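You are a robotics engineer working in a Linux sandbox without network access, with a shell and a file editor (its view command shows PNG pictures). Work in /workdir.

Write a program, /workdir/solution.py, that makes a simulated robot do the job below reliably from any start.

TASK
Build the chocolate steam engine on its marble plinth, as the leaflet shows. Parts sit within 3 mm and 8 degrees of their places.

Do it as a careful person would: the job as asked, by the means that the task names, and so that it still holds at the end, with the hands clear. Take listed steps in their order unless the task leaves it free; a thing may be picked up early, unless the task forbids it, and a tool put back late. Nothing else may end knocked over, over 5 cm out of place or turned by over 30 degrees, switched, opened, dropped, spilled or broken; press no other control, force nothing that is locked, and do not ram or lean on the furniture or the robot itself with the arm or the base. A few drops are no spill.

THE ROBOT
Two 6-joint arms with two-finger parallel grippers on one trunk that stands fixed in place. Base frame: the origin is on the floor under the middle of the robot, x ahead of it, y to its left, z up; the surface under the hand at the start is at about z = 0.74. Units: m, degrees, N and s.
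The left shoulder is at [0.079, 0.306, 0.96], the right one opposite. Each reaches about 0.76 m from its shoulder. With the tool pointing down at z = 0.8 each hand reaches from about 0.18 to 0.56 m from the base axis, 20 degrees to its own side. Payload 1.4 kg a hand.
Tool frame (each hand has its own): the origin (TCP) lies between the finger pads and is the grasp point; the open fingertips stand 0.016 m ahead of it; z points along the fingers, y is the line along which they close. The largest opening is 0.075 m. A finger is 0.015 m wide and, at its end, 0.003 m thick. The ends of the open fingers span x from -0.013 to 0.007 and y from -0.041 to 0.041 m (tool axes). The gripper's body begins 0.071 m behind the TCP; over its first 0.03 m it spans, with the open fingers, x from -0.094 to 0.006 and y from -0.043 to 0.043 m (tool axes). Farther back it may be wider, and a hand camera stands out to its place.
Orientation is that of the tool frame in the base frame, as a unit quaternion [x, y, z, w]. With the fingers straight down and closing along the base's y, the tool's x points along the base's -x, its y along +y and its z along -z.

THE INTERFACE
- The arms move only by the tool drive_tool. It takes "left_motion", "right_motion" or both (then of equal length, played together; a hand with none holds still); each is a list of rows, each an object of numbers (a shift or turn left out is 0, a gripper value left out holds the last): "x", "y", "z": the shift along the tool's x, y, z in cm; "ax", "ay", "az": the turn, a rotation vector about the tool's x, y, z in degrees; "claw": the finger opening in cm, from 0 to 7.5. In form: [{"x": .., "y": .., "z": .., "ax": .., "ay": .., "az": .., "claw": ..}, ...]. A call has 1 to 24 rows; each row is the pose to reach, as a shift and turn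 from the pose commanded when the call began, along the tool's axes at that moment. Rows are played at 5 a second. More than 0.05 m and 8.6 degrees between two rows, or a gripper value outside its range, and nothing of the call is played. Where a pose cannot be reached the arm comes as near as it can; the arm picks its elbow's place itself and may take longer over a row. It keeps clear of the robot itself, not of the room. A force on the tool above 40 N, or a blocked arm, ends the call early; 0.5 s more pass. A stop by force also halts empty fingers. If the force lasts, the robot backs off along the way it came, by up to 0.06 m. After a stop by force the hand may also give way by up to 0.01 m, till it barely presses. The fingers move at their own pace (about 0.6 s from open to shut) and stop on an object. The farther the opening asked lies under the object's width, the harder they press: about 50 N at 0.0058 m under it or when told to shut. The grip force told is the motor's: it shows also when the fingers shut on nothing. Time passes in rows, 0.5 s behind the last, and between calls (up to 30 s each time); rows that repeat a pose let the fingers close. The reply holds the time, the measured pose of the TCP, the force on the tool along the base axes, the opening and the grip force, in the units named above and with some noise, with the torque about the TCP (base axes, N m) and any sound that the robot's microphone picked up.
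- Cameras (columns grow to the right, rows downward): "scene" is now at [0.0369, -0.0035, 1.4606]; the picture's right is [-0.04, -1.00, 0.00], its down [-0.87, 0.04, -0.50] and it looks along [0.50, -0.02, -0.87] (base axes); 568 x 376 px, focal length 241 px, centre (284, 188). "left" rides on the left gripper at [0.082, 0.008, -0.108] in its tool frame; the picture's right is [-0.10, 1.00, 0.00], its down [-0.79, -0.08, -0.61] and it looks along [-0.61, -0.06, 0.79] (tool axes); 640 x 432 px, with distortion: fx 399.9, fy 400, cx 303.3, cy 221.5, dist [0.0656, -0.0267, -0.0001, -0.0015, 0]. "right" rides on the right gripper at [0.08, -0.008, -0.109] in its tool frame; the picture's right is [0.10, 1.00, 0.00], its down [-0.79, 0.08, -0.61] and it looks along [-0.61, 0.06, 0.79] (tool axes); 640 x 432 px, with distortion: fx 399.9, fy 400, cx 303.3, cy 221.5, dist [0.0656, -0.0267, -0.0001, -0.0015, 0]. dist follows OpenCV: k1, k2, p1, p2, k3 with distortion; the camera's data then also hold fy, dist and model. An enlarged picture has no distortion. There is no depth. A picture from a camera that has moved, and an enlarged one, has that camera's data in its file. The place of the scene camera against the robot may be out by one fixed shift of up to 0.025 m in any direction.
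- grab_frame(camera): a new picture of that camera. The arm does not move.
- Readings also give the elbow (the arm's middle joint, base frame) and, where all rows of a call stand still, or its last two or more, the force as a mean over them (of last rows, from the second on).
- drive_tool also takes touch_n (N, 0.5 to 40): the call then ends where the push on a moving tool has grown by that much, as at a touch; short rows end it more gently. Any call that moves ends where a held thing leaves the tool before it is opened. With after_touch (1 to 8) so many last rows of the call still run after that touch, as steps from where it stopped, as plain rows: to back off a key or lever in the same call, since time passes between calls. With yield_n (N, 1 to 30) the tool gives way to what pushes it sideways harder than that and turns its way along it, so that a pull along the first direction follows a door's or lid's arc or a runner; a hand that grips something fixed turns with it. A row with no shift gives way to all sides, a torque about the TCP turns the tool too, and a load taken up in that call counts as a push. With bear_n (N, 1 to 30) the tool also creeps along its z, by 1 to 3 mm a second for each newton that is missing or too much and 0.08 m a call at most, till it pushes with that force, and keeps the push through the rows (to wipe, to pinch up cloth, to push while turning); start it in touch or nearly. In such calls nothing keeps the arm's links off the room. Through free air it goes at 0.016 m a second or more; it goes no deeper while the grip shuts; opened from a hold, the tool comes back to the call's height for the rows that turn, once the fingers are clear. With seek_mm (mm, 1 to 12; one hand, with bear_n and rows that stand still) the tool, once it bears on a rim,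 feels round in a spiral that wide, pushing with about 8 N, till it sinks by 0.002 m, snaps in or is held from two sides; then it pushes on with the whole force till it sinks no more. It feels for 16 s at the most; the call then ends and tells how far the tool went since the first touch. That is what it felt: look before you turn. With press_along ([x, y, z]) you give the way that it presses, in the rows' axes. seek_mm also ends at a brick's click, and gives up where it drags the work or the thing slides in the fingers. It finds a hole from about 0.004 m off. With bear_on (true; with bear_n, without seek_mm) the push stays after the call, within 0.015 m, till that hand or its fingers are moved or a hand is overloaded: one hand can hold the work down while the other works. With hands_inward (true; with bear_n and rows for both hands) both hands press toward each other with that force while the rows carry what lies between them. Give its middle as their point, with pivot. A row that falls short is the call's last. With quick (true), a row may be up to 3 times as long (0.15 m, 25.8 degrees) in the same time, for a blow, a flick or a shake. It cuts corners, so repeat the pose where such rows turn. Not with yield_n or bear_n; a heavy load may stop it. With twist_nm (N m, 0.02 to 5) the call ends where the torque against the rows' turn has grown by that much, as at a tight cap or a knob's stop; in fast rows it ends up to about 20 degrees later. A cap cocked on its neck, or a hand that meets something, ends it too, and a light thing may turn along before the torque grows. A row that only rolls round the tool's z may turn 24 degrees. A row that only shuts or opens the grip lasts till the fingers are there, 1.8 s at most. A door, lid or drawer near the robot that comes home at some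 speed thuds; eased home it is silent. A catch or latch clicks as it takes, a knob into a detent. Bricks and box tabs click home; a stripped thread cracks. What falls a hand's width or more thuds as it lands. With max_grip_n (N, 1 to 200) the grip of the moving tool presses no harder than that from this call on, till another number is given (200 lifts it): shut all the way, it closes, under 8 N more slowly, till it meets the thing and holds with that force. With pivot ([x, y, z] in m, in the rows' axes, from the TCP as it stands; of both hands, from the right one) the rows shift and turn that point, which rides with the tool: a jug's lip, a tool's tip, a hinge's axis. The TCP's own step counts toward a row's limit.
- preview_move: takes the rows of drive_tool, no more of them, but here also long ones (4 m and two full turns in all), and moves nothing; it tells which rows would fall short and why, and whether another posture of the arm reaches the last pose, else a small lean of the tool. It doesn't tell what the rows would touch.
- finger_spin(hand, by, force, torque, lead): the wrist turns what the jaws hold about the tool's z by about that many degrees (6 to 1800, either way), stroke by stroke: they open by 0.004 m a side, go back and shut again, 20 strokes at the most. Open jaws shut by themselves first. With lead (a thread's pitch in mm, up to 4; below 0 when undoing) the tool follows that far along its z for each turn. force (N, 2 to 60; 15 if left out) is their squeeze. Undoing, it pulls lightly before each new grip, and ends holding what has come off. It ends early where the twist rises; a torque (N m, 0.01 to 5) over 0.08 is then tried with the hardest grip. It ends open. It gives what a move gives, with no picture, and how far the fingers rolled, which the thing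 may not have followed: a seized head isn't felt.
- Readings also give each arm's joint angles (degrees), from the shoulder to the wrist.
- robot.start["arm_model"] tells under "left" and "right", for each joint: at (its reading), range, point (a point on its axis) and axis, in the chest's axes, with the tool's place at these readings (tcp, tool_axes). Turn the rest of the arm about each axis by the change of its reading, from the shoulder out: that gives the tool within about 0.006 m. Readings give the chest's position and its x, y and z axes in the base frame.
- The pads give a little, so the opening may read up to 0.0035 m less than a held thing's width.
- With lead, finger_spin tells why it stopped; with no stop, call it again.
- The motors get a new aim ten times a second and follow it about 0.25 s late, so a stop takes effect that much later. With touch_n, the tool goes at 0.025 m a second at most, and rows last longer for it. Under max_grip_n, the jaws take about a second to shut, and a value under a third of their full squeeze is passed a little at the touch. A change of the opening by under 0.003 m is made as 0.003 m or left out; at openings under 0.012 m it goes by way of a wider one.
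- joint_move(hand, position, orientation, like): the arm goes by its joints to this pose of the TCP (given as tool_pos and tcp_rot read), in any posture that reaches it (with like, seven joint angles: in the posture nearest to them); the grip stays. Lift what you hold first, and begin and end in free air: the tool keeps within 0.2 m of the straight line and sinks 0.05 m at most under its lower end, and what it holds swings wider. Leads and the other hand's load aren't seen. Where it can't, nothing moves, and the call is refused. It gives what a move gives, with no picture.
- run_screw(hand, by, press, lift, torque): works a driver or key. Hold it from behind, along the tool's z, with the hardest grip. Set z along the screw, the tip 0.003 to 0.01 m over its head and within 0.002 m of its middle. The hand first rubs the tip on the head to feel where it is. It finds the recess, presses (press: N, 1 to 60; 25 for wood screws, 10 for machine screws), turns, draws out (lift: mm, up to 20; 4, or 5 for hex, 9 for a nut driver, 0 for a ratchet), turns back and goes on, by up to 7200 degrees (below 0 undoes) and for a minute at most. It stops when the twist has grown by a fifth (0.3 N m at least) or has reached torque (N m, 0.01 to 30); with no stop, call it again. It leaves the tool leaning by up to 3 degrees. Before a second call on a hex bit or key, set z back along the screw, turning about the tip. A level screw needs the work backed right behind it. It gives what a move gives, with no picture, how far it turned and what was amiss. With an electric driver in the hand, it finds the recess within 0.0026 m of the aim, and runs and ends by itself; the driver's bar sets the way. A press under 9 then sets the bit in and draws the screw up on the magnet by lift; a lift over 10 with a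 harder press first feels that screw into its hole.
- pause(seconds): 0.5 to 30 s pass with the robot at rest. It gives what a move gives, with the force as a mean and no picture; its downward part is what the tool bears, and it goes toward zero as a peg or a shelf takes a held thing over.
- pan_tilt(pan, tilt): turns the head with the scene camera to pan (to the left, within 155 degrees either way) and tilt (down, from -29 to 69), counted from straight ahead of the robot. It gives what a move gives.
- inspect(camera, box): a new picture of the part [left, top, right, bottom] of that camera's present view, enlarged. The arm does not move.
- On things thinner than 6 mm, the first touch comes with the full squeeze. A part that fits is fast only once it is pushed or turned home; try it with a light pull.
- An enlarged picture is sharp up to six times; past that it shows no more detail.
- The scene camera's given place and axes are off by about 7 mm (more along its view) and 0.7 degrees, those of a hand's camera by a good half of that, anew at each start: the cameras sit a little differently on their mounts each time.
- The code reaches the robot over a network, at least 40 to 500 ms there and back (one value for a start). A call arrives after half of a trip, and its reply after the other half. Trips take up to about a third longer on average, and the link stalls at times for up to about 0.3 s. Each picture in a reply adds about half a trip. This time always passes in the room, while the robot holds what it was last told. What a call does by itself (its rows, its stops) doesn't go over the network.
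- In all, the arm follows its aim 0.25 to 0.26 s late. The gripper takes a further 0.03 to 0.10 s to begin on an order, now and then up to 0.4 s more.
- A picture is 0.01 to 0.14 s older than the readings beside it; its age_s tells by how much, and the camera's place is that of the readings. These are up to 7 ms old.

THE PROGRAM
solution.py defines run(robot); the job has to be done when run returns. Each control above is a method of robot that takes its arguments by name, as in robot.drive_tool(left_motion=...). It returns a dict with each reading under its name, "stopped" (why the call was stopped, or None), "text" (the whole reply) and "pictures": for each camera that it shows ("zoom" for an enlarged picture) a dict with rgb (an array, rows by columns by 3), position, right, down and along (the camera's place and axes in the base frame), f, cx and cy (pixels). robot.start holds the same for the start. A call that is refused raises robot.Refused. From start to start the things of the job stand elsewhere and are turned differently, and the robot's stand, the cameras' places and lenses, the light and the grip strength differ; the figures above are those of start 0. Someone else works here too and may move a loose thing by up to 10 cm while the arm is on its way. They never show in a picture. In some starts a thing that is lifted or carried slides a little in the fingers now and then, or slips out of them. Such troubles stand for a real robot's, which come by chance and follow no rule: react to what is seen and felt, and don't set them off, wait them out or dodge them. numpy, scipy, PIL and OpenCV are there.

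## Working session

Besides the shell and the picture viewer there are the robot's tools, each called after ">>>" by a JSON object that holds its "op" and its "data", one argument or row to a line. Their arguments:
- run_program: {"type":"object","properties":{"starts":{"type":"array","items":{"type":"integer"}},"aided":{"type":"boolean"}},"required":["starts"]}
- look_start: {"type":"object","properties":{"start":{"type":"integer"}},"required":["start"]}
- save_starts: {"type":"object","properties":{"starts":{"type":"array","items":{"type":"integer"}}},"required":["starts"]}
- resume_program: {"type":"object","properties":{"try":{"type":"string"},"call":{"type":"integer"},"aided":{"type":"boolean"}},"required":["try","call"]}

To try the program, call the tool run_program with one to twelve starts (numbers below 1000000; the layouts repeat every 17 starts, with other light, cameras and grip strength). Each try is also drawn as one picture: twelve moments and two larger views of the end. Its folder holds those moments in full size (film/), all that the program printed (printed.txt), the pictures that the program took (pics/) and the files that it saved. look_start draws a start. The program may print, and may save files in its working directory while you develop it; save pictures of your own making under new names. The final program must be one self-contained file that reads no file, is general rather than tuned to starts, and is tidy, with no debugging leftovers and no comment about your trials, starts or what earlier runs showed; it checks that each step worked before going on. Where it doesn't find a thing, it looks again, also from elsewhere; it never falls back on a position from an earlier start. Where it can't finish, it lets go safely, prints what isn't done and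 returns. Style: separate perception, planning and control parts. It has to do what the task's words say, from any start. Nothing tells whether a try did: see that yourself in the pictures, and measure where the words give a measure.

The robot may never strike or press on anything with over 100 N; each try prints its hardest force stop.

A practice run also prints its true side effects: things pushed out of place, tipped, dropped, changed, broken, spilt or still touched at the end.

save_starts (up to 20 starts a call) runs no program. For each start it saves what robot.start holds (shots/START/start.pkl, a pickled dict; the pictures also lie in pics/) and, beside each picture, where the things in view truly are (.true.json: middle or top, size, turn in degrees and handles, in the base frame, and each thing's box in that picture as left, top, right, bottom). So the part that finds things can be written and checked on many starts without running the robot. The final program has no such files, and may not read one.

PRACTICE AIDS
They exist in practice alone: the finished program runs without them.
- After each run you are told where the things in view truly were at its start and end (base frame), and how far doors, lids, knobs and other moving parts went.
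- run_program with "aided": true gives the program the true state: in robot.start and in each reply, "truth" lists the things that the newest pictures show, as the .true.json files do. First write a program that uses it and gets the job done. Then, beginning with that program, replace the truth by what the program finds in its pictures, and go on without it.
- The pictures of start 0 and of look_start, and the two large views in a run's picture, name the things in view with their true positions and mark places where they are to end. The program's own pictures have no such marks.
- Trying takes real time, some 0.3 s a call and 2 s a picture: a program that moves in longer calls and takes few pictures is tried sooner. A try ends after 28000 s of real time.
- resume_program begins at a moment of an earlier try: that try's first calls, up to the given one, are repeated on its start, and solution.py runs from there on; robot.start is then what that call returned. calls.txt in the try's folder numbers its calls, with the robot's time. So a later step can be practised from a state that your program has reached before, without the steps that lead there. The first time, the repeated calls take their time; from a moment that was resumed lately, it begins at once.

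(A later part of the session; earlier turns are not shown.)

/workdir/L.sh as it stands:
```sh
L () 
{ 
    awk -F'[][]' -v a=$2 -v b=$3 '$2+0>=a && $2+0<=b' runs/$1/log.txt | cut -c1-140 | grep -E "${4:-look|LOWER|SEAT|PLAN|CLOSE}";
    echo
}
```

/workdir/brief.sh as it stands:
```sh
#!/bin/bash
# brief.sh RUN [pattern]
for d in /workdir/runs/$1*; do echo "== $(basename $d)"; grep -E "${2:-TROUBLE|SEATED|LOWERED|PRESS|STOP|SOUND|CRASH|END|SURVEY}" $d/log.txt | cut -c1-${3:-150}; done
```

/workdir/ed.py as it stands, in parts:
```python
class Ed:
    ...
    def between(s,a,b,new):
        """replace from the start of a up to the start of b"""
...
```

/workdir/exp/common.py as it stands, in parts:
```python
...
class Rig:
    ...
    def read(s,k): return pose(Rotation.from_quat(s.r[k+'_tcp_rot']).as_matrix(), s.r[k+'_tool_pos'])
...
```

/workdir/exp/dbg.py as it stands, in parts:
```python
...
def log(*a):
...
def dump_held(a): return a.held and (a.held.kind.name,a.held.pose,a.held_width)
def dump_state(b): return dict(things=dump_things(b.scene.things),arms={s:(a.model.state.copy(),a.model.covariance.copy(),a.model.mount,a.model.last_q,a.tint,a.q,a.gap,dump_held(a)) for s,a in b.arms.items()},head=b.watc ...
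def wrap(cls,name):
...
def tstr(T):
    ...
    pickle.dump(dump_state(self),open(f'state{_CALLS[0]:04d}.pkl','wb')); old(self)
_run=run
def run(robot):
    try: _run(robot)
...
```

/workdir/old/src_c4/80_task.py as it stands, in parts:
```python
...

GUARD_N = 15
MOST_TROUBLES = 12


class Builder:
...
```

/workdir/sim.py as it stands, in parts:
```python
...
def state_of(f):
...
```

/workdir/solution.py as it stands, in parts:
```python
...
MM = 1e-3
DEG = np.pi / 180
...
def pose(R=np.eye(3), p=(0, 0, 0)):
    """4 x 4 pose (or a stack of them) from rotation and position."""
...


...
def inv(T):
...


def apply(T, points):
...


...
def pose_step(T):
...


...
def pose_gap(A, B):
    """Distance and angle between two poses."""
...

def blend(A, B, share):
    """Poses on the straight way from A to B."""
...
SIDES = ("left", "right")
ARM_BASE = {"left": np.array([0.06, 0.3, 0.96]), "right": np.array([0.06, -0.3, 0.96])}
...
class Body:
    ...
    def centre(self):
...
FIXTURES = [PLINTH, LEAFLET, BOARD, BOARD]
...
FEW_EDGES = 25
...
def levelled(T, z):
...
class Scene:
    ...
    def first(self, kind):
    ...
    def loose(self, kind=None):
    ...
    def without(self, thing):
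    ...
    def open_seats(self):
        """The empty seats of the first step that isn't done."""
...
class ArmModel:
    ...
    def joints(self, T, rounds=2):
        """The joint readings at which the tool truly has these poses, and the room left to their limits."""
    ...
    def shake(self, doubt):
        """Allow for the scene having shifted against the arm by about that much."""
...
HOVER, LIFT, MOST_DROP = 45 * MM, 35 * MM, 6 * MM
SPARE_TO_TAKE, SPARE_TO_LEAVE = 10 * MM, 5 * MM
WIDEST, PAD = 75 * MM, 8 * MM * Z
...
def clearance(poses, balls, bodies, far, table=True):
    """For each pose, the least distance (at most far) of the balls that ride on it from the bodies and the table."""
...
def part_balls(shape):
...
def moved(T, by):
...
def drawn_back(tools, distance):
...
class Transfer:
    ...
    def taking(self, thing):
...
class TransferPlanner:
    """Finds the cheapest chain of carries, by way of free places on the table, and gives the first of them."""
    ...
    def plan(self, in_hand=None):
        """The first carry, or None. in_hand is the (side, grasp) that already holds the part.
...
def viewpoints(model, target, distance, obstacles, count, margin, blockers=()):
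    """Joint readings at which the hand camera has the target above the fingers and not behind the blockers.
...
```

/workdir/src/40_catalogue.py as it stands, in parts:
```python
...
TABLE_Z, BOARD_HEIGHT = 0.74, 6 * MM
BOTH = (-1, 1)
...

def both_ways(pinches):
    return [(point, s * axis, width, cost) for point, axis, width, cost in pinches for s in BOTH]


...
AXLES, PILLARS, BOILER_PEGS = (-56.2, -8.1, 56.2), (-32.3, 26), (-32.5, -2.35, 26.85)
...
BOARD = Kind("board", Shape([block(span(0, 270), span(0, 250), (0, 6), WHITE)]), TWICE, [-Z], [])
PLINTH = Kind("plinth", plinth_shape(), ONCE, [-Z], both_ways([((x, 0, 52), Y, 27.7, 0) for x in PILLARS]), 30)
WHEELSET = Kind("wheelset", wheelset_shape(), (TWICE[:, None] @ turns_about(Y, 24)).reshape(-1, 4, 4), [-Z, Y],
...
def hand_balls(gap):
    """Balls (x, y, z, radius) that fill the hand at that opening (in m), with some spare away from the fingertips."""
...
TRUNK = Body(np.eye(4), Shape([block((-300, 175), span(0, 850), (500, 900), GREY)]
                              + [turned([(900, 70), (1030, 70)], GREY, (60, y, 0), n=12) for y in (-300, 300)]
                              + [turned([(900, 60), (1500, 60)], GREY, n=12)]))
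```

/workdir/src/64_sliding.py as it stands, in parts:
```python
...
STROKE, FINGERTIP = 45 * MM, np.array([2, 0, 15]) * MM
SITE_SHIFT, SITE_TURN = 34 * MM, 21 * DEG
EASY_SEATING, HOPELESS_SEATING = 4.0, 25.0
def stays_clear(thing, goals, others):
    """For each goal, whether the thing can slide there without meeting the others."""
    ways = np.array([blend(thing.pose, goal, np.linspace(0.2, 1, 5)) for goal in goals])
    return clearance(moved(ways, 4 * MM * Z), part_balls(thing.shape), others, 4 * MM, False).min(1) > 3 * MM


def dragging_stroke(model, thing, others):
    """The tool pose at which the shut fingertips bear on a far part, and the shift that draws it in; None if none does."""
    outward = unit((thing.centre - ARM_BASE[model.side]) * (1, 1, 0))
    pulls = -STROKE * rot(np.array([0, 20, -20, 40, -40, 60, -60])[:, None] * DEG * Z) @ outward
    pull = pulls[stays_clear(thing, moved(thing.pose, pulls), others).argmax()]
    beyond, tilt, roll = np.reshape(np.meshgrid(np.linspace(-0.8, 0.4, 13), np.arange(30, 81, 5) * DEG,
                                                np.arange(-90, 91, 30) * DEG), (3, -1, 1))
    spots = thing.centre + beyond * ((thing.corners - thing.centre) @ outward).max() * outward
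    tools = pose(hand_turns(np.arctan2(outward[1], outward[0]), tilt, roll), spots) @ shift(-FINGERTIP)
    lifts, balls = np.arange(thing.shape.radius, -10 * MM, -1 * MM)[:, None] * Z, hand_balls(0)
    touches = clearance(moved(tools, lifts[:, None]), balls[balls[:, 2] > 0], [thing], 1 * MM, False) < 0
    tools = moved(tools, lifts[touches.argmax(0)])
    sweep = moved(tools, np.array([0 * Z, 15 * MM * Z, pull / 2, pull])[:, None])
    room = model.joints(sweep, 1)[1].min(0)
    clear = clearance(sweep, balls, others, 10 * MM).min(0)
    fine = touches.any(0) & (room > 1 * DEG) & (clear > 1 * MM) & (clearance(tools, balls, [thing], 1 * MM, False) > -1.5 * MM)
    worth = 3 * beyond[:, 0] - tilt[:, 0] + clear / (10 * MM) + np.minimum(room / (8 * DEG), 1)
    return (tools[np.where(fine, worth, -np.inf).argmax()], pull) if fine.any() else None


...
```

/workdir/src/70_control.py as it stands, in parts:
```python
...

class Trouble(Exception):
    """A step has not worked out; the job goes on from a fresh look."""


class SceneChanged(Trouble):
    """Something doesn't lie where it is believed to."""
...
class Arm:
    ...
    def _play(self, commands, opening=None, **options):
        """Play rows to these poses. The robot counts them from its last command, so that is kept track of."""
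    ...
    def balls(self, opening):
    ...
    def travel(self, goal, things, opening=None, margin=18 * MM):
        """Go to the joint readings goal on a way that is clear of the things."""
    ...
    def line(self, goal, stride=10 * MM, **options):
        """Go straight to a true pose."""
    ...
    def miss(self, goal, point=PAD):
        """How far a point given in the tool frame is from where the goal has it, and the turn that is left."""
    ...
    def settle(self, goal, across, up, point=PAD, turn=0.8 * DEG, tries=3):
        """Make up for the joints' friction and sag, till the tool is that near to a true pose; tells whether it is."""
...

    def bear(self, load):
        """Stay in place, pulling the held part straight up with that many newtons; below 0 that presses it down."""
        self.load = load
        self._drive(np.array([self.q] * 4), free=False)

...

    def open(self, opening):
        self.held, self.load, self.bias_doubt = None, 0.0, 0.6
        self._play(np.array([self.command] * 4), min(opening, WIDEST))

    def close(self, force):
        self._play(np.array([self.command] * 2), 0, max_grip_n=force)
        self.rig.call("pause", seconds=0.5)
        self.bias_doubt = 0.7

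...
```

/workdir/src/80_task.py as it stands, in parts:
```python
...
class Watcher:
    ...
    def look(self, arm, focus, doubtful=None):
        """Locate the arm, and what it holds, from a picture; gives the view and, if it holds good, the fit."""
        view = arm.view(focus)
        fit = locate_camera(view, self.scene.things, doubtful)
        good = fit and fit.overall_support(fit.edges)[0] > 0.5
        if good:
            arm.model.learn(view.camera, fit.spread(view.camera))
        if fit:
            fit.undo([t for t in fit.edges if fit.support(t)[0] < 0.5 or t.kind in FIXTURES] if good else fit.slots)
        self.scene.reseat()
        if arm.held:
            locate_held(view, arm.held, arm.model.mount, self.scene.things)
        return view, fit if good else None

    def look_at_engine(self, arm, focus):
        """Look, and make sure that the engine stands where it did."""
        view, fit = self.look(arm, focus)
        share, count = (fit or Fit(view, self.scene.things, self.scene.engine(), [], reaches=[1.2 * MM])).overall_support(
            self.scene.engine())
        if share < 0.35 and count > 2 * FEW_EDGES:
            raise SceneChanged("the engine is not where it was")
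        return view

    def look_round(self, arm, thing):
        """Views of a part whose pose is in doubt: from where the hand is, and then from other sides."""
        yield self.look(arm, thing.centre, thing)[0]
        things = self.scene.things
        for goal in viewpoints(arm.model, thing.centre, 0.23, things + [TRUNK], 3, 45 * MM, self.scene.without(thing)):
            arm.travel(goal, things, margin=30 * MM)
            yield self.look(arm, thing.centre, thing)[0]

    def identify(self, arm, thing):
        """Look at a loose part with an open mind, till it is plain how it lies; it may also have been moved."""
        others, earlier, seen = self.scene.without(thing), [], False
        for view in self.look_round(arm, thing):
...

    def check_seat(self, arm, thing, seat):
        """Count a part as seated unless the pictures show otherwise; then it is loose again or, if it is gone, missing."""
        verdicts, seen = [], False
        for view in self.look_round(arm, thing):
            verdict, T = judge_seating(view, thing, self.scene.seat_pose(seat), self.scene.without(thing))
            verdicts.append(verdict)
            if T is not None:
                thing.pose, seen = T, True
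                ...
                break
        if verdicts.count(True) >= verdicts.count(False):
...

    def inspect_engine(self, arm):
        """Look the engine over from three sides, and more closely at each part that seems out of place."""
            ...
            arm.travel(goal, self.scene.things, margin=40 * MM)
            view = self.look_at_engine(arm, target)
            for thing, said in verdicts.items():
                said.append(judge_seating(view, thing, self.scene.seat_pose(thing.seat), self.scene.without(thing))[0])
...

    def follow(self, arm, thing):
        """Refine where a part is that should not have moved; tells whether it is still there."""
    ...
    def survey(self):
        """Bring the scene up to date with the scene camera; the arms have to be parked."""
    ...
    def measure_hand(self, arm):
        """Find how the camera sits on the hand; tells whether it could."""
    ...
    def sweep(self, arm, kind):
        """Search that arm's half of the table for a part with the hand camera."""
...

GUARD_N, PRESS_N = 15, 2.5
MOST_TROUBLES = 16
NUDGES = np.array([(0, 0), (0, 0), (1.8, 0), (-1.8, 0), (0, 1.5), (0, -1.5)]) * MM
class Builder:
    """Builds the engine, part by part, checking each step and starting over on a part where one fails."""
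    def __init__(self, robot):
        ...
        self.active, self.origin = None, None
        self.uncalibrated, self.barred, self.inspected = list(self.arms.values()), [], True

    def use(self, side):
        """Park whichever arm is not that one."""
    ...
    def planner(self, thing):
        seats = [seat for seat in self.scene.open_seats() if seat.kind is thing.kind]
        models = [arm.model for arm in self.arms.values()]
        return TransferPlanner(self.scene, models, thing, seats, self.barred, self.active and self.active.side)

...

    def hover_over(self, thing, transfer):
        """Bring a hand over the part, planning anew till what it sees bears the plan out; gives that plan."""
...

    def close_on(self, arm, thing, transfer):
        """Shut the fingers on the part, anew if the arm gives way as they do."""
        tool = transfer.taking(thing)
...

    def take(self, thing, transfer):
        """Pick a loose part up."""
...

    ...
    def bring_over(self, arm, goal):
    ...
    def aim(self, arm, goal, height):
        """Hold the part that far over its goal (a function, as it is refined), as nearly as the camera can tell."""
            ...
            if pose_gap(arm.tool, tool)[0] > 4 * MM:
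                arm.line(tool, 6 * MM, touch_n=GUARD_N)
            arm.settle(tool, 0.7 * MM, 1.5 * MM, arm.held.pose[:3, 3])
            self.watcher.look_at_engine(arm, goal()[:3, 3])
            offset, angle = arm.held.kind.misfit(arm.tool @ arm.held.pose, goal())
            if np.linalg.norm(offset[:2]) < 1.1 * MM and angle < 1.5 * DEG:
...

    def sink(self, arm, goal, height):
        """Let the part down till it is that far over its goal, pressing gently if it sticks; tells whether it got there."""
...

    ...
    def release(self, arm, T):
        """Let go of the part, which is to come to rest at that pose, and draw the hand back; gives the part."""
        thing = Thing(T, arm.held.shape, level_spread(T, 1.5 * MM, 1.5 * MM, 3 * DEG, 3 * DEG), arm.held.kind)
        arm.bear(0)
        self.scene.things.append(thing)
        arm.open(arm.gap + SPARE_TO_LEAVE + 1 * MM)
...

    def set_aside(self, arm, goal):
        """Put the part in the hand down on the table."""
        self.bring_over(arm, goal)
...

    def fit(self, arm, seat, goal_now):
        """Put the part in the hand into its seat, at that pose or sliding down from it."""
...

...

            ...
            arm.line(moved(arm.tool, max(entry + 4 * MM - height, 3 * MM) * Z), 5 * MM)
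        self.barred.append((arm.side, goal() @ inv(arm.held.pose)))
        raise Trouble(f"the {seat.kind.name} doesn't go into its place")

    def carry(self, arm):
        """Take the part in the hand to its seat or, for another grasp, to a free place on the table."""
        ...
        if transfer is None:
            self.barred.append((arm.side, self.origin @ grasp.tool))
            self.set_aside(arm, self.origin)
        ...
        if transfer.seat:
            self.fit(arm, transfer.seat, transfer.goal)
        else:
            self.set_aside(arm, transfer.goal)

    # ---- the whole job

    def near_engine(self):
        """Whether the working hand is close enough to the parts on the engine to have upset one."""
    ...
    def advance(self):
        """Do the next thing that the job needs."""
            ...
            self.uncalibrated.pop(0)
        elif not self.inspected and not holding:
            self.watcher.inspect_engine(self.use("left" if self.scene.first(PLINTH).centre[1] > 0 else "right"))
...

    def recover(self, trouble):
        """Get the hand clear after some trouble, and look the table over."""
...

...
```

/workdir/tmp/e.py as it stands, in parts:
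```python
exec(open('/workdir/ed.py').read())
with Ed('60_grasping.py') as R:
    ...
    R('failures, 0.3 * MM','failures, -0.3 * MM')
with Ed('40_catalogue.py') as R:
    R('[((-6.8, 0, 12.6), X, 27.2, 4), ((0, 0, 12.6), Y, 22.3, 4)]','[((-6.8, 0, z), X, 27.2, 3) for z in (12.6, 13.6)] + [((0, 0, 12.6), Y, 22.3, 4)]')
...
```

```bash
cd /workdir && python3 - <<'E'
exec(open('/workdir/ed.py').read())
with Ed('40_catalogue.py') as R:
    R('''both_ways([((x, 0, 52), Y, 27.7, 0) for x in PILLARS]), 30)''','''both_ways(
    [((x, 0, 54), axis, width, 0) for x in PILLARS for axis, width in ((X, 15.7), (Y, 27.7))]), 30)''')
with Ed('64_sliding.py') as R:
    R('34 * MM, 21 * DEG','36 * MM, 23 * DEG')
    R.between('''    ways = np.array([blend(thing.pose''','''

def dragging_stroke''','''    ways = np.array([blend(thing.pose, goal, np.linspace(0, 1, 7)) for goal in goals])
    room = clearance(moved(ways, 4 * MM * Z), part_balls(thing.shape), others, 3 * MM, False)
    return room.min(1) > room[:, 0] - 0.5 * MM
''')
with Ed('70_control.py') as R:
    R('''    def bear(self, load):''','''    def creep(self, goal, point):
        """Go straight down to a true pose, in steps too short to press hard on anything; tells whether it got there."""
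        count = int(pose_gap(self.tool, goal)[0] / (5 * MM)) + 1
        for step in blend(self.tool, goal, np.arange(1, count + 1) / count):
            self.line(step, 5 * MM, free=False, touch_n=GUARD_N)
            if self.miss(step, point)[0][2] < -3.3 * MM:
                return False
        return True

    def haul(self, goal):
        """Drag what the fingers hold or bear on toward a true pose, and make up for how far it lags."""
        bias = self.bias.copy()
        for _ in range(2):
            self.line(goal, 5 * MM)
        self.bias = bias

    def bear(self, load):''')
    R('''    def open(self, opening):
        self.held, self.load, self.bias_doubt = None, 0.0, 0.6
''','''    def rest(self):
        """Stop pushing, even against the joints' friction, which the fingers shake off as they move."""
        self.load = 0.0
        self._play(np.array([self.reading] * 2))

    def open(self, opening):
        self.held, self.bias_doubt = None, 0.6
        self.rest()
''')
    R('''    def close(self, force):
''','''    def close(self, force):
        self.rest()
''')
    R('''class Trouble(Exception):''','''GUARD_N = 15


class Trouble(Exception):''')
with Ed('80_task.py') as R:
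    R('or t.kind in FIXTURES] if good','or t.kind is PLINTH] if good')
    R('''        """Look, and make sure that the engine stands where it did."""''','''        """Look, and make sure that the engine stands where it did; gives the view and how many of its edges are in it."""''')
    R('''            raise SceneChanged("the engine is not where it was")
        return view
''','''            raise SceneChanged("the engine is not where it was")
        return view, count

    def look_past(self, arm, focus):
        """Look at the engine; if the part in the hand hides it, also with that part held to either side."""
        if self.look_at_engine(arm, focus)[1] < 4 * FEW_EDGES:
            start, things = arm.q, self.scene.things
            tools = moved(arm.tool, np.outer(BOTH, 45 * MM * self.scene.first(PLINTH).pose[:3, 1]))
            goals, room = arm.model.joints(tools)
            for goal in goals[(room > 0) & (clearance(tools, arm.balls(arm.gap), things, 12 * MM) > 10 * MM)]:
                arm.travel(goal, things)
                self.look_at_engine(arm, focus)
            arm.travel(start, things)
''')
    R('''            view = self.look_at_engine(arm, target)
''','''            view, _ = self.look_at_engine(arm, target)
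''')
    R('''    def check_seat(self''','''    def examine(self, arm, thing):
        """Go and look at a loose part from nearby."""
        things = self.scene.things
        for goal in viewpoints(arm.model, thing.centre, 0.23, things + [TRUNK], 1, 45 * MM, self.scene.without(thing)):
            arm.travel(goal, things, margin=30 * MM)
        self.identify(arm, thing)

    def check_seat(self''')
    R('''GUARD_N, PRESS_N = 15, 2.5
MOST_TROUBLES = 16''','''PRESS_N = 2.5
MOST_TROUBLES, MOST_DETOURS = 16, 8''')
    R('''        self.uncalibrated, self.barred, self.inspected = list(self.arms.values()), [], True
''','''        self.models = [arm.model for arm in self.arms.values()]
        self.uncalibrated, self.sited, self.inspected = list(self.arms.values()), False, True
        self.failures, self.detours = [], 0
''')
    R.between('''        models = [arm.model for arm in self.arms.values()]
        return''','''    def hover_over''','''        return TransferPlanner(self.scene, self.models, thing, seats, self.failures, self.active and self.active.side,
                               self.detours)

    def count_detour(self, kind):
        self.detours += 1
        if self.detours > MOST_DETOURS:
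            raise Trouble(f"the {kind.name} doesn't get any nearer to its place")

    # ---- sliding things

    def slide_plinth(self, transfer):
        """Take the bare plinth by a pillar and slide it; everything is then measured anew."""
        arm, plinth = self.use(transfer.side), self.scene.first(PLINTH)
        tool = transfer.taking(plinth)
        arm.travel(arm.model.joints(drawn_back(tool, HOVER))[0], self.scene.things, transfer.grasp.opening)
        for distance in (0.6 * HOVER, 0):
            self.watcher.look_at_engine(arm, tool[:3, 3])
            arm.line(drawn_back(tool, distance), touch_n=GUARD_N)
            arm.settle(drawn_back(tool, distance), 1.5 * MM, 2 * MM)
        try:
            arm.close(PLINTH.grip_n)
            if abs(arm.gap - transfer.grasp.width) < 4 * MM:
                arm.haul(transfer.goal @ inv(plinth.pose) @ arm.tool)
        finally:
            plinth.pose = levelled(arm.tool @ inv(transfer.grasp.tool), TABLE_Z)
            arm.open(transfer.grasp.opening)
        arm.line(drawn_back(arm.tool, HOVER))
        self.use(None)
        self.scene.things.remove(plinth)
        self.uncalibrated = list(self.arms.values())
        for model in self.models:
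            model.shake(3 * MM)
        self.watcher.survey()

    def draw_in(self, thing):
        """Look closely at a part for which there seems to be no grasp and, if there is none, drag it nearer."""
        arm = self.use(min(SIDES, key=lambda side: np.linalg.norm(thing.centre - ARM_BASE[side])))
        self.count_detour(thing.kind)
        self.watcher.examine(arm, thing)
        if self.planner(thing).plan():
            return
        for height in (LIFT, 10 * MM, 0):
            stroke = dragging_stroke(arm.model, thing, self.scene.without(thing))
            if stroke is None:
                raise Trouble(f"the {thing.kind.name} is out of reach")
            tool, pull = moved(stroke[0], height * Z), stroke[1]
            if pose_gap(arm.tool, tool)[1] > 10 * DEG or height == LIFT:
                arm.travel(arm.model.joints(moved(stroke[0], LIFT * Z))[0], self.scene.things, 0)
            arm.line(tool, 6 * MM, touch_n=GUARD_N)
            if height and not self.watcher.follow(arm, thing):
                raise SceneChanged(f"the {thing.kind.name} has moved")
        arm.bear(-PRESS_N)
        arm.line(moved(arm.tool, pull), 4 * MM, free=False)
        arm.rest()
        thing.pose = moved(thing.pose, pull)
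        arm.line(moved(arm.tool, LIFT * Z))
        arm.open(WIDEST)
        self.watcher.examine(arm, thing)

    # ---- taking a part

    def choose(self):
        """A loose part of the present step, and the first carry of its way to its seat, or None if it has none."""
        kinds = list(dict.fromkeys(seat.kind for seat in self.scene.open_seats()))
        here = self.active.tool[:3, 3] if self.active else np.zeros(3)
        parts = [t for kind in kinds for t in sorted(self.scene.loose(kind), key=lambda t: np.linalg.norm(t.centre - here))]
        for thing in parts:
            if transfer := self.planner(thing).plan():
                return thing, transfer
        if parts:
            return parts[self.detours % len(parts)], None
        for kind, side in itertools.product(kinds, SIDES):
            self.watcher.sweep(self.use(side), kind)
            if self.scene.loose(kind):
                return self.choose()
        raise Trouble(f"the {kinds[0].name} is nowhere to be seen")

''')
    R.between('''        """Shut the fingers on the part, anew''','''    def take(self''','''        """Shut the fingers on the part, the more exactly placed the less they overlap it."""
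        tool, leeway = transfer.taking(thing), (1.5 if transfer.grasp.risk < 0.5 else 1) * MM
        arm.settle(tool, leeway, leeway, turn=3 * DEG, tries=4)
        arm.close(thing.kind.grip_n)
        if not -4.5 * MM < arm.gap - transfer.grasp.width < 2.5 * MM:
            self.failures.append((arm.side, tool))
            arm.open(transfer.grasp.opening)
            raise Trouble(f"the fingers have not closed squarely on the {thing.kind.name}")

''')
    R('''                arm.line(tool, 6 * MM, touch_n=GUARD_N)
            arm.settle(tool, 0.7''','''                arm.line(tool, 6 * MM, touch_n=GUARD_N)
                if arm.miss(tool)[0][2] < -7 * MM:
                    raise Trouble(f"something is in the way of the {arm.held.kind.name}")
            arm.settle(tool, 0.7''')
    R('''    def sink(self''','''    def come_down(self, arm, goal, height):
        """If the part's way down to that far over its goal is narrow, go it slowly and where it is widest."""
        tool = goal() @ inv(arm.held.pose)
        aside, narrow = way_down(tool, arm.balls(arm.gap), self.scene.things, height)
        if narrow > height + 7 * MM:
            self.aim(arm, lambda: moved(goal(), aside), min(narrow, (arm.tool - tool)[2, 3]))
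            if not arm.creep(moved(goal(), aside + height * Z) @ inv(arm.held.pose), arm.held.pose[:3, 3]):
                raise Trouble(f"something is in the way of the {arm.held.kind.name}")

    def sink(self''')
    R('''        arm.bear(0)
        self.scene.things.append(thing)''','''        self.scene.things.append(thing)''')
    R.between('''        """Put the part in the hand down on the table."""''','''    def fit(self''','''        """Put the part in the hand down on the table, from just over it if the fingers reach lower than it does."""
        self.bring_over(arm, goal)
        boards = [t for t in self.scene.things if t.kind is BOARD]
        room = clearance(goal @ inv(arm.held.pose), hand_balls(arm.gap + SPARE_TO_LEAVE), boards, 1.5 * MM)
        for height, stride in ((20 * MM, 6 * MM), (7 * MM, 6 * MM), (-room, 3 * MM)):
            self.watcher.look(arm, goal[:3, 3])
            arm.line(moved(goal, height * Z) @ inv(arm.held.pose), stride, free=height > MOST_DROP, touch_n=GUARD_N)
        self.watcher.identify(arm, self.release(arm, goal))

''')
    R('''        self.watcher.look_at_engine(arm, goal()[:3, 3])
        sight =''','''        self.watcher.look_past(arm, goal()[:3, 3])
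        self.come_down(arm, goal, entry + 4 * MM)
        sight =''')
    R('''        self.barred.append((arm.side, goal() @''','''        self.failures.append((arm.side, goal() @''')
    R('''            self.barred.append((arm.side, self.origin @ grasp.tool))''','''            self.failures.append((arm.side, self.origin @ grasp.tool))''')
    R('''            self.fit(arm, transfer.seat, transfer.goal)
        else:
            self.set_aside(arm, transfer.goal)
''','''            self.fit(arm, transfer.seat, transfer.goal)
            self.detours = 0
        else:
            kind = arm.held.kind
            self.set_aside(arm, transfer.goal)
            self.count_detour(kind)
''')
    R.between('''        elif not self.inspected and not holding:''','''    def recover(self''','''        elif not self.sited:
            self.sited = True
            if transfer := better_site(self.scene, self.models):
                self.slide_plinth(transfer)
        elif not self.inspected and not holding:
            self.watcher.inspect_engine(self.use("left" if self.scene.first(PLINTH).centre[1] > 0 else "right"))
            self.inspected = True
        elif holding:
            self.carry(self.active)
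            self.inspected = self.inspected and bool(self.scene.open_seats())
        else:
            thing, transfer = self.choose()
            if transfer:
                self.take(thing, transfer)
            else:
                self.draw_in(thing)

''')
t=open('/workdir/exp/dbg.py').read()
t=t.replace("barred=list(b.barred)","failures=list(b.failures)")
t=t.replace("_run=run\n",'''_bs=better_site
def better_site(scene,models):
    t0=time.process_time(); p=_bs(scene,models); P=scene.first(PLINTH).pose
    log('SITE',p and f'{p.side} cost {p.cost:.1f} w{p.grasp.width*1e3:.0f} {(p.goal-P)[:2,3]*1e3} {pose_step(inv(P)@p.goal)[5]/DEG:.0f}',f'{time.process_time()-t0:.0f}s'); return p
_ds=dragging_stroke
def dragging_stroke(model,thing,others):
    r=_ds(model,thing,others); log('STROKE',thing.kind.name,tstr(thing.pose),f'r {np.linalg.norm((thing.centre-ARM_BASE[model.side]-model.state[model.SHIFT])[:2])*1e3:.0f}',r and f'{tstr(r[0])} tip {(apply(r[0],FINGERTIP)-thing.centre)*1e3} q {model.joints(r[0])[0]/DEG} pull {r[1]*1e3}'); return r
_wd=way_down
def way_down(tool,balls,obstacles,lowest):
    r=_wd(tool,balls,obstacles,lowest)
    if r[1]>lowest+7*MM: log('NARROW',r[0]*1e3,round(r[1]*1e3),round(lowest*1e3))
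    return r
@wrap(Watcher,'look_at_engine')
def _(old,self,arm,f):
    r=old(self,arm,f)
    if r[1]<100: log('  engine edges',r[1])
    return r
_run=run
''')
open('/workdir/exp/dbg.py','w').write(t)
E
cat > exp/dragtest.py <<'E'
def _build(self):
    for arm in self.arms.values(): self.watcher.measure_hand(arm)
    self.recover(SceneChanged())
    while not self.sited: self.advance()
    while self.uncalibrated: self.advance()
    TransferPlanner.plan=lambda *a:None
    far=lambda t:min(np.linalg.norm((t.centre-ARM_BASE[m.side]-m.state[m.SHIFT])[:2]) for m in self.models)
    for t in sorted(self.scene.loose(),key=far)[::-1][:3]:
        if far(t)>.66:
            c=t.centre; self.detours=0
            try: self.draw_in(t)
            except Trouble as e: self.recover(e)
            log('DRAWN',t.kind.name,(t.centre-c)*1e3,tstr(t.pose))
    self.use(None)
Builder.build=_build
E
python3 build.py exp/dbg.py exp/dragtest.py && python3 -c "import ast;ast.parse(open('solution.py').read())" && cat > tmp/t.py <<'E'
from sim import *
np.set_printoptions(precision=0,suppress=True,linewidth=200)
for s in (7,16,2,10):
    sc,models=state_of(s)
    for t in sc.loose():
        m=min(models,key=lambda m:np.linalg.norm(t.centre-ARM_BASE[m.side])); r=np.linalg.norm((t.centre-ARM_BASE[m.side]-m.state[m.SHIFT])[:2])
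        if r>.68:
            t0=time.time(); st=dragging_stroke(m,t,sc.without(t)); print(s,t.kind.name,round(r*1e3),st and ((apply(st[0],FINGERTIP)-t.centre)*1e3,round(np.arccos(-st[0][2,2])/DEG),m.joints(st[0])[0]/DEG,st[1]*1e3),f'{time.time()-t0:.1f}s')
E
python3 -c "exec(open('tmp/t.py').read())"
```

```text
7 boiler 740 (array([17.,  3., 28.]), 70, array([ 15.,  85.,  40., -14.,  -7., -86.]), array([-44.,  -8.,   0.])) 2.4s
7 cab 726 (array([ 0.,  0., 26.]), 55, array([-26.,  77.,  45.,   4.,   1.,  90.]), array([-42.,  17.,   0.])) 2.2s
7 roof 694 (array([12.,  0., 10.]), 45, array([  5.,  81.,  36.,  20.,  -6., -84.]), array([-45.,  -0.,   0.])) 0.7s
7 truffle 730 (array([ 4., -0., 14.]), 55, array([-10.,  86.,  33.,   8.,   3.,  86.]), array([-45.,   5.,   0.])) 1.0s
16 roof 736 (array([ 6., -1., 11.]), 60, array([-10.,  89.,  33.,  -2.,   3.,  88.]), array([-45.,   4.,   0.])) 0.7s
16 steam dome 680 (array([ 5., -0., 12.]), 40, array([-6., 77., 40., 22.,  2., 85.]), array([-35., -29.,   0.])) 0.9s
2 footplate 717 (array([10.,  2.,  8.]), 55, array([ 13.,  83.,  41.,   1.,  -1., -90.]), array([-29., -34.,   0.])) 1.2s
2 bunker 720 (array([12.,  3., 11.]), 55, array([ 18.,  84.,  36.,   6.,  -6., -89.]), array([-44., -10.,   0.])) 1.0s
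2 truffle 717 (array([ 4.,  0., 14.]), 50, array([  6.,  83.,  35.,  13.,  -5., -89.]), array([-45.,  -1.,   0.])) 1.1s
10 boiler 704 (array([12.,  2., 24.]), 50, array([ 12.,  78.,  40.,  15.,  -4., -86.]), array([-31., -33.,   0.])) 1.7s
10 cab 762 (array([ 3.,  0., 28.]), 75, array([ 10.,  92.,  31., -18.,  -4., -89.]), array([-45.,  -4.,   0.])) 1.9s
```

>>> {"op": "run_program", "data": {
  "starts": [7,16,2,4]
}}

```text
start 7: the program ran to its end; ended at 59 s after 31 calls; force stops 0; side effects: none; picture: runs/020_start7/film.png
truly, at the start (base frame, m): marble track plinth middle [0.517, 0.033, 0.774], turned -7.0 degrees; chocolate wheelset middle [0.489, 0.54, 0.757], turned -34.0 degrees; chocolate wheelset middle [0.532, 0.151, 0.757], turned -87.0 degrees; chocolate wheelset middle [0.424, 0.432, 0.757], turned -156.0 degrees; chocolate footplate middle [0.392, 0.241, 0.749], turned -121.0 degrees; chocolate boiler middle [0.777, 0.425, 0.773], turned -116.0 degrees; chocolate funnel middle [0.589, -0.346, 0.764], turned -7.0 degrees; steam dome middle [0.654, -0.309, 0.757], turned 105.0 degrees; sand dome middle [0.512, -0.076, 0.748], turned -89.0 degrees; chocolate cab middle [0.723, 0.035, 0.768], turned 22.0 degrees; cab roof middle [0.745, 0.307, 0.755], turned -16.0 degrees; coal bunker middle [0.496, -0.254, 0.758], turned 71.0 degrees; coal truffle middle [0.779, -0.38, 0.752], turned -91.0 degrees; coal truffle middle [0.511, -0.18, 0.758], turned 157.0 degrees; parts board middle [0.641, 0.342, 0.745], turned -91.0 degrees
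truly, at the end (base frame, m): marble track plinth middle [0.449, 0.058, 0.774], turned -7.0 degrees; chocolate wheelset middle [0.489, 0.54, 0.757], turned -34.0 degrees; chocolate wheelset middle [0.532, 0.151, 0.757], turned -87.0 degrees; chocolate wheelset middle [0.424, 0.432, 0.757], turned -156.0 degrees; chocolate footplate middle [0.392, 0.241, 0.749], turned -121.0 degrees; chocolate boiler middle [0.777, 0.425, 0.773], turned -116.0 degrees; chocolate funnel middle [0.589, -0.346, 0.764], turned -7.0 degrees; steam dome middle [0.654, -0.309, 0.757], turned 105.0 degrees; sand dome middle [0.512, -0.076, 0.748], turned -89.0 degrees; chocolate cab middle [0.723, 0.035, 0.768], turned 22.0 degrees; cab roof middle [0.745, 0.307, 0.755], turned -16.0 degrees; coal bunker middle [0.496, -0.254, 0.758], turned 71.0 degrees; coal truffle middle [0.511, -0.18, 0.758], turned 157.0 degrees; parts board middle [0.641, 0.342, 0.745], turned -91.0 degrees; parts board middle [0.597, -0.286, 0.743], turned -96.0 degrees
Traceback (most recent call last):
  File "solution.py", line 2784, in run
    try: _run(robot)
         ~~~~^^^^^^^
  File "solution.py", line 2667, in run
    Builder(robot).build()
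    ~~~~~~~~~~~~~~~~~~~~^^
  File "solution.py", line 2792, in _build
    while not self.sited: self.advance()
                          ~~~~~~~~~~~~^^
  File "solution.py", line 2682, in <lambda>
    old=getattr(cls,name); setattr(cls,name,lambda *a,**k:f(old,*a,**k))
                                                          ~^^^^^^^^^^^^
  File "solution.py", line 2764, in _
    pickle.dump(dump_state(self),open(f'state{_CALLS[0]:04d}.pkl','wb')); old(self)
                                                                          ~~~^^^^^^
  File "solution.py", line 2608, in advance
    self.watcher.calibrate(self.use(self.uncalibrated[0].side))
    ~~~~~~~~~~~~~~~~~~~~~~^^^^^^^^^^^^^^^^^^^^^^^^^^^^^^^^^^^^^
  File "solution.py", line 2331, in calibrate
    self.look_at_engine(arm, target)
    ~~~~~~~~~~~~~~~~~~~^^^^^^^^^^^^^
  File "solution.py", line 2682, in <lambda>
    old=getattr(cls,name); setattr(cls,name,lambda *a,**k:f(old,*a,**k))
                                                          ~^^^^^^^^^^^^
  File "solution.py", line 2779, in _
    r=old(self,arm,f)
  File "solution.py", line 2203, in look_at_engine
    raise SceneChanged("the engine is not where it was")
<run_path>.SceneChanged: the engine is not where it was

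start 16: the program ran to its end; ended at 285 s after 149 calls; force stops 0; side effects: none; picture: runs/020_start16/film.png
truly, at the start (base frame, m): marble track plinth middle [0.54, 0.028, 0.774], turned 175.0 degrees; chocolate wheelset middle [0.592, 0.103, 0.757], turned 68.0 degrees; chocolate wheelset middle [0.34, 0.289, 0.757], turned -155.0 degrees; chocolate wheelset middle [0.387, 0.392, 0.757], turned -94.0 degrees; chocolate footplate middle [0.572, 0.361, 0.755], turned 86.0 degrees; chocolate boiler middle [0.714, 0.345, 0.773], turned 166.0 degrees; chocolate funnel middle [0.708, -0.287, 0.751], turned 103.0 degrees; steam dome middle [0.742, -0.31, 0.751], turned 152.0 degrees; chocolate lamp middle [0.348, -0.295, 0.75], turned 129.0 degrees; chocolate cab middle [0.433, -0.41, 0.773], turned -57.0 degrees; cab roof middle [0.792, 0.232, 0.749], turned 16.0 degrees; coal truffle middle [0.549, -0.238, 0.758], turned -30.0 degrees; coal truffle middle [0.432, -0.099, 0.752], turned -75.0 degrees; parts board middle [0.563, -0.308, 0.743], turned -90.0 degrees; parts board middle [0.576, 0.284, 0.745], turned -87.0 degrees
truly, at the end (base frame, m): marble track plinth middle [0.517, 0.032, 0.774], turned 162.0 degrees; chocolate wheelset middle [0.592, 0.103, 0.757], turned 68.0 degrees; chocolate wheelset middle [0.34, 0.289, 0.757], turned -155.0 degrees; chocolate wheelset middle [0.387, 0.392, 0.757], turned -94.0 degrees; chocolate footplate middle [0.572, 0.361, 0.755], turned 86.0 degrees; chocolate boiler middle [0.714, 0.345, 0.773], turned 166.0 degrees; chocolate funnel middle [0.708, -0.286, 0.751], turned 104.0 degrees; steam dome middle [0.711, -0.314, 0.751], turned 150.0 degrees; sand dome middle [0.557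, -0.459, 0.748], turned 11.0 degrees; chocolate lamp middle [0.348, -0.295, 0.75], turned 129.0 degrees; chocolate cab middle [0.433, -0.41, 0.773], turned -57.0 degrees; cab roof middle [0.792, 0.232, 0.749], turned 16.0 degrees; coal bunker middle [0.553, -0.383, 0.758], turned -69.0 degrees; coal truffle middle [0.549, -0.238, 0.758], turned -30.0 degrees; coal truffle middle [0.432, -0.099, 0.752], turned -75.0 degrees

start 2: the program ran to its end; ended at 235 s after 118 calls; force stops 0; side effects: none; picture: runs/020_start2/film.png
truly, at the start (base frame, m): marble track plinth middle [0.478, 0.095, 0.774], turned 92.0 degrees; chocolate wheelset middle [0.498, 0.376, 0.763], turned 31.0 degrees; chocolate wheelset middle [0.596, 0.446, 0.763], turned -179.0 degrees; chocolate wheelset middle [0.345, 0.466, 0.757], turned 163.0 degrees; chocolate footplate middle [0.76, 0.412, 0.754], turned -171.0 degrees; chocolate boiler middle [0.387, 0.284, 0.768], turned 93.0 degrees; chocolate funnel middle [0.531, -0.181, 0.764], turned -173.0 degrees; steam dome middle [0.535, -0.42, 0.751], turned -57.0 degrees; sand dome middle [0.493, -0.07, 0.754], turned 54.0 degrees; chocolate lamp middle [0.515, -0.328, 0.756], turned -120.0 degrees; chocolate cab middle [0.46, -0.153, 0.771], turned 115.0 degrees; cab roof middle [0.638, 0.517, 0.755], turned -94.0 degrees; coal bunker middle [0.753, -0.148, 0.756], turned -117.0 degrees; coal truffle middle [0.769, -0.295, 0.752], turned 161.0 degrees; coal truffle middle [0.646, -0.349, 0.749], turned 176.0 degrees; parts board middle [0.603, 0.398, 0.745], turned -90.0 degrees
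truly, at the end (base frame, m): marble track plinth middle [0.478, 0.095, 0.774], turned 92.0 degrees; chocolate wheelset middle [0.498, 0.376, 0.763], turned 31.0 degrees; chocolate wheelset middle [0.596, 0.446, 0.763], turned -179.0 degrees; chocolate wheelset middle [0.345, 0.466, 0.757], turned 163.0 degrees; chocolate footplate middle [0.76, 0.412, 0.754], turned -171.0 degrees; chocolate boiler middle [0.387, 0.284, 0.768], turned 93.0 degrees; chocolate funnel middle [0.53, -0.181, 0.764], turned -173.0 degrees; steam dome middle [0.535, -0.42, 0.751], turned -57.0 degrees; chocolate lamp middle [0.514, -0.328, 0.756], turned -120.0 degrees; chocolate cab middle [0.46, -0.153, 0.771], turned 115.0 degrees; cab roof middle [0.638, 0.517, 0.755], turned -94.0 degrees; coal bunker middle [0.744, -0.178, 0.756], turned -113.0 degrees; coal truffle middle [0.646, -0.349, 0.749], turned 176.0 degrees

start 4: the program ran to its end; ended at 278 s after 142 calls; force stops 0; side effects: none; picture: runs/020_start4/film.png
truly, at the start (base frame, m): marble track plinth middle [0.641, 0.089, 0.774], turned 89.0 degrees; chocolate wheelset middle [0.499, 0.217, 0.757], turned 42.0 degrees; chocolate wheelset middle [0.537, 0.122, 0.757], turned -152.0 degrees; chocolate wheelset middle [0.328, 0.295, 0.757], turned -167.0 degrees; chocolate footplate middle [0.701, 0.398, 0.755], turned -15.0 degrees; chocolate boiler middle [0.35, 0.119, 0.768], turned -125.0 degrees; chocolate funnel middle [0.466, -0.253, 0.764], turned -95.0 degrees; steam dome middle [0.459, -0.152, 0.757], turned 118.0 degrees; sand dome middle [0.594, -0.092, 0.754], turned 176.0 degrees; chocolate lamp middle [0.418, -0.211, 0.75], turned 103.0 degrees; chocolate cab middle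 [0.514, -0.348, 0.774], turned 106.0 degrees; cab roof middle [0.66, 0.521, 0.755], turned 147.0 degrees; coal bunker middle [0.739, -0.251, 0.755], turned 114.0 degrees; coal truffle middle [0.499, 0.178, 0.752], turned -170.0 degrees; coal truffle middle [0.549, -0.253, 0.758], turned 42.0 degrees; parts board middle [0.591, 0.405, 0.745], turned -87.0 degrees
truly, at the end (base frame, m): marble track plinth middle [0.628, 0.075, 0.774], turned 71.0 degrees; chocolate wheelset middle [0.499, 0.217, 0.757], turned 42.0 degrees; chocolate wheelset middle [0.537, 0.122, 0.757], turned -152.0 degrees; chocolate wheelset middle [0.328, 0.295, 0.757], turned -167.0 degrees; chocolate footplate middle [0.701, 0.398, 0.755], turned -15.0 degrees; chocolate boiler middle [0.35, 0.119, 0.768], turned -125.0 degrees; chocolate funnel middle [0.466, -0.253, 0.764], turned -95.0 degrees; steam dome middle [0.459, -0.152, 0.757], turned 118.0 degrees; chocolate cab middle [0.514, -0.348, 0.774], turned 106.0 degrees; cab roof middle [0.66, 0.521, 0.755], turned 147.0 degrees; coal bunker middle [0.7, -0.256, 0.758], turned 112.0 degrees; coal truffle middle [0.499, 0.178, 0.752], turned -170.0 degrees; coal truffle middle [0.549, -0.253, 0.758], turned 42.0 degrees
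```

```bash
cd /workdir && ./brief.sh 020 "SITE|STROKE|DRAWN|TROUBLE|CRASH|CLOSE|PRESS|SURVEY|STOP|SOUND|identified" 170
```

```text
== 020_start16
[  17] SURVEY1 missing []
[  48] SITE left cost 3.2 w28 [-36. 0.] -23 30s
[  62] CLOSE gap 27.9 F 29.0 moved [2.7 -0.4 1.9]
[  76] SURVEY10 missing []
[ 113] TROUBLE the roof is not where it was
[ 121] SURVEY18 missing []
[ 121] DRAWN roof [0. 0. 0.] (813,242,740) 2^ yaw16
[ 126] identified steam dome [-1.6 0.4 0.4] 1.6 views 1
[ 126] STROKE steam dome (761,-308,740) 2^ yaw-0 r 683 (757,-306,774) 40v yaw-91 tip [4.6 -0.1 11.9] q [4.2 78.6 36.9 24.3 -3.9 -87.3] pull [-34.8 -28.5 0.]
[ 131] STROKE steam dome (761,-308,740) 2^ yaw-0 r 683 (757,-306,774) 40v yaw-91 tip [4.6 -0.1 11.9] q [4.2 78.4 37.1 24.3 -4. -87.4] pull [-34.8 -28.5 0.]
[ 135] STROKE steam dome (761,-308,740) 2^ yaw-0 r 683 (756,-310,774) 40v yaw89 tip [4.6 -0. 11.9] q [-5. 78. 38.2 23.6 1.7 85.5] pull [-34.8 -28.6 0.]
[ 139] PRESS -2.5 went [0.4 -0.6 -2.8] F=[2. -1. 1.]
[ 148] identified steam dome [4. 23.4 0.3] 1.2 views 1
[ 148] DRAWN steam dome [-32.6 -4.3 0.7] (730,-313,740) 1^ yaw-0
== 020_start2
[  17] SURVEY1 missing []
[  47] SITE None 5s
[  52] identified truffle [-3.2 0.6 -0.1] 1.6 views 1
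[  52] STROKE truffle (780,-292,740) 1^ yaw0 r 713 (773,-290,775) 50v yaw-89 tip [4. 0. 13.6] q [5.9 81.2 39. 10.6 -6.1 -89.3] pull [-22.1 -39.2 0.]
[  58] STROKE truffle (780,-291,740) 0^ yaw0 r 712 (772,-289,775) 50v yaw-89 tip [4. 0. 13.6] q [6.1 80.7 39.6 10.4 -6.2 -89.1] pull [-22. -39.2 0.]
[  62] STROKE truffle (780,-290,740) 0^ yaw0 r 712 (772,-288,775) 50v yaw-89 tip [4. 0.1 13.6] q [6.3 80.5 39.9 10.3 -6.2 -89.1] pull [-22. -39.3 0.]
[  64] PRESS -2.5 went [-1.3 -0.5 -3.7] F=[1. 0. 1.]
[  79] identified truffle [-1.4 22. -0.4] 0.6 views 2
[  79] DRAWN truffle [-27.6 -14.5 -0.3] (756,-307,740) 1^ yaw0
[  84] identified bunker [-0.4 1. 0.8] 1.0 views 1
[  84] STROKE bunker (765,-144,744) 7^ yaw63 r 716 (766,-142,775) 55v yaw-78 tip [12.4 2.8 11.3] q [18.1 82.5 39.5 3.8 -6.6 -89.3] pull [-13.5 -42.9 0.]
[  90] STROKE bunker (764,-143,744) 6^ yaw63 r 715 (765,-141,776) 55v yaw-77 tip [12.4 2.8 11.3] q [18.2 81.9 40.6 3.3 -6.7 -89.3] pull [-13.5 -42.9 0.]
[  94] STROKE bunker (763,-142,744) 7^ yaw63 r 715 (765,-140,776) 55v yaw-77 tip [12.4 2.8 11.3] q [18.3 81.8 40.8 3.3 -6.7 -89.2] pull [-13.5 -42.9 0.]
[  96] PRESS -2.5 went [-0.9 -0.5 -1.7] F=[-1. -0. 3.]
[ 106] identified bunker [5.5 10.4 -0.2] 4.4 views 1
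[ 106] DRAWN bunker [-9.5 -30.4 0.9] (755,-175,744) 9^ yaw67
[ 110] TROUBLE the footplate is not where it was
[ 118] SURVEY18 missing []
[ 118] DRAWN footplate [0. 0. 0.] (780,421,746) 2^ yaw-172
== 020_start4
[  17] SURVEY1 missing []
[  48] SITE left cost 10.1 w16 [-25.5 -25.5] -23 16s
[  64] CLOSE gap 15.8 F 32.4 moved [2.4 -0.4 1.9]
[  79] SURVEY10 missing []
[ 119] identified bunker [-0.6 -2.3 -1.] 3.5 views 2
[ 119] STROKE bunker (745,-250,742) 6^ yaw114 r 690 (748,-247,772) 45v yaw-86 tip [12.6 0.9 7.3] q [9. 79.9 38.3 18.7 -4.6 -86.9] pull [-44.9 -3.3 0.]
[ 125] STROKE bunker (745,-248,742) 7^ yaw114 r 692 (748,-245,772) 45v yaw-86 tip [12.6 1. 7.3] q [9.3 80.4 37.1 19.4 -4.6 -86.8] pull [-44.9 -3.4 0.]
[ 129] STROKE bunker (745,-247,742) 7^ yaw114 r 692 (748,-245,772) 45v yaw-86 tip [12.6 1. 7.3] q [9.3 80.5 37. 19.4 -4.6 -86.8] pull [-44.9 -3.4 0.]
[ 131] PRESS -2.5 went [0. -2.6 -2.3] F=[6. 1. 2.]
[ 141] identified bunker [6. -4.1 2.8] 6.9 views 1
[ 141] DRAWN bunker [-39.2 -7.7 1.7] (708,-255,745) 0^ yaw113
== 020_start7
[  17] SURVEY1 missing []
[  31] TROUBLE the engine is not where it was
[  31] CRASH Traceback (most recent call last): File "solution.py", line 2784, in run try: _run(robot) ~~~~^^^^^^^ File "solution.py", line 2667, in run Builder(robot).bu
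```

```bash
cd /workdir && . ./L.sh; L 020_start16 48 75 . ; L 020_start16 104 121 .; L 020_start2 106 118 .; L 020_start4 60 75 .
```

```text
[  48] look7 d=1.6mm 1.0deg sup 0.87  
[  48] SITE left cost 3.2 w28 [-36. 0.] -23 30s
[  49] travel r q=[-80 -10 112 70 0 0] miss [0.6 -0.9 -2.1] 0.3
[  50] travel l q=[-31 60 45 61 6 -25] miss [-0.6 -1.3 1.9] 0.3
[  53] look8 d=0.9mm 0.5deg sup 0.75 boar:0.48/181 
[  54] line miss [-0.1 -0.4 2.3] 0.3 F=[-2. 0. -0.]
[  55] settle True n=1 to [-0.2 -0.2 1.7] 0.3
[  58] look9 d=0.4mm 0.1deg sup 0.75 boar:0.51/167 
[  59] line miss [1.4 -0.4 -0.3] 0.2 F=[-1. 1. 0.]
[  62] CLOSE gap 27.9 F 29.0 moved [2.7 -0.4 1.9]
[  63] line miss [-17. 3.4 1.4] 5.0 F=[3. 0. 0.]
[  64] line miss [-6.5 0.4 1.] 1.4 F=[3. 1. -0.]
[  67] line miss [0.8 -0.1 0.5] 0.2 F=[0. 1. -0.]
[  68] travel l q=[80 -10 112 70 0 0] miss [1. 0.5 0.5] 0.3

[ 105] travel r q=[58 40 86 33 -42 -46] miss [1.1 1.9 0.4] 0.2
[ 108] look16 d=1.0mm 0.4deg sup 0.83  
[ 110] travel r q=[-80 -10 112 70 0 0] miss [-0.9 0. -0.9] 0.2
[ 113] look17 d=0.0mm 0.0deg sup 0.00 NO FIT 
[ 113] TROUBLE the roof is not where it was
[ 121] ENGINE moved 0.0
[ 121] FORGOT ['leaflet']
[ 121] SURVEY18 missing []
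[ 121] DRAWN roof [0. 0. 0.] (813,242,740) 2^ yaw16

[ 106] look16 d=0.8mm 0.1deg sup 0.89  
[ 106] identified bunker [5.5 10.4 -0.2] 4.4 views 1
[ 106] DRAWN bunker [-9.5 -30.4 0.9] (755,-175,744) 9^ yaw67
[ 107] travel r q=[-80 -10 112 70 0 0] miss [-0.8 -0.7 -2.7] 0.3
[ 110] look17 d=4.5mm 0.5deg sup 0.65  
[ 110] TROUBLE the footplate is not where it was
[ 118] ENGINE moved 0.0
[ 118] FORGOT []
[ 118] SURVEY18 missing []
[ 118] DRAWN footplate [0. 0. 0.] (780,421,746) 2^ yaw-172
[ 118] END open ['wheelset', 'wheelset', 'wheelset', 'footplate', 'boiler', 'bunker', 'cab', 'lamp', 'funnel', 'steam dome', 'sand dome', 't

[  60] look9 d=0.3mm 0.1deg sup 0.81  
[  61] line miss [-0.7 -1.3 -0.1] 0.2 F=[-3. 1. 1.]
[  64] CLOSE gap 15.8 F 32.4 moved [2.4 -0.4 1.9]
[  65] line miss [-14. -15. 0.2] 5.7 F=[4. 0. -0.]
[  66] line miss [-8.7 -8.2 -0.5] 2.8 F=[2. 3. -1.]
[  69] line miss [0.5 -0.9 1.4] 0.1 F=[2. -1. 0.]
[  71] travel l q=[80 -10 112 70 0 0] miss [-1.4 0.7 -0.9] 0.2
```

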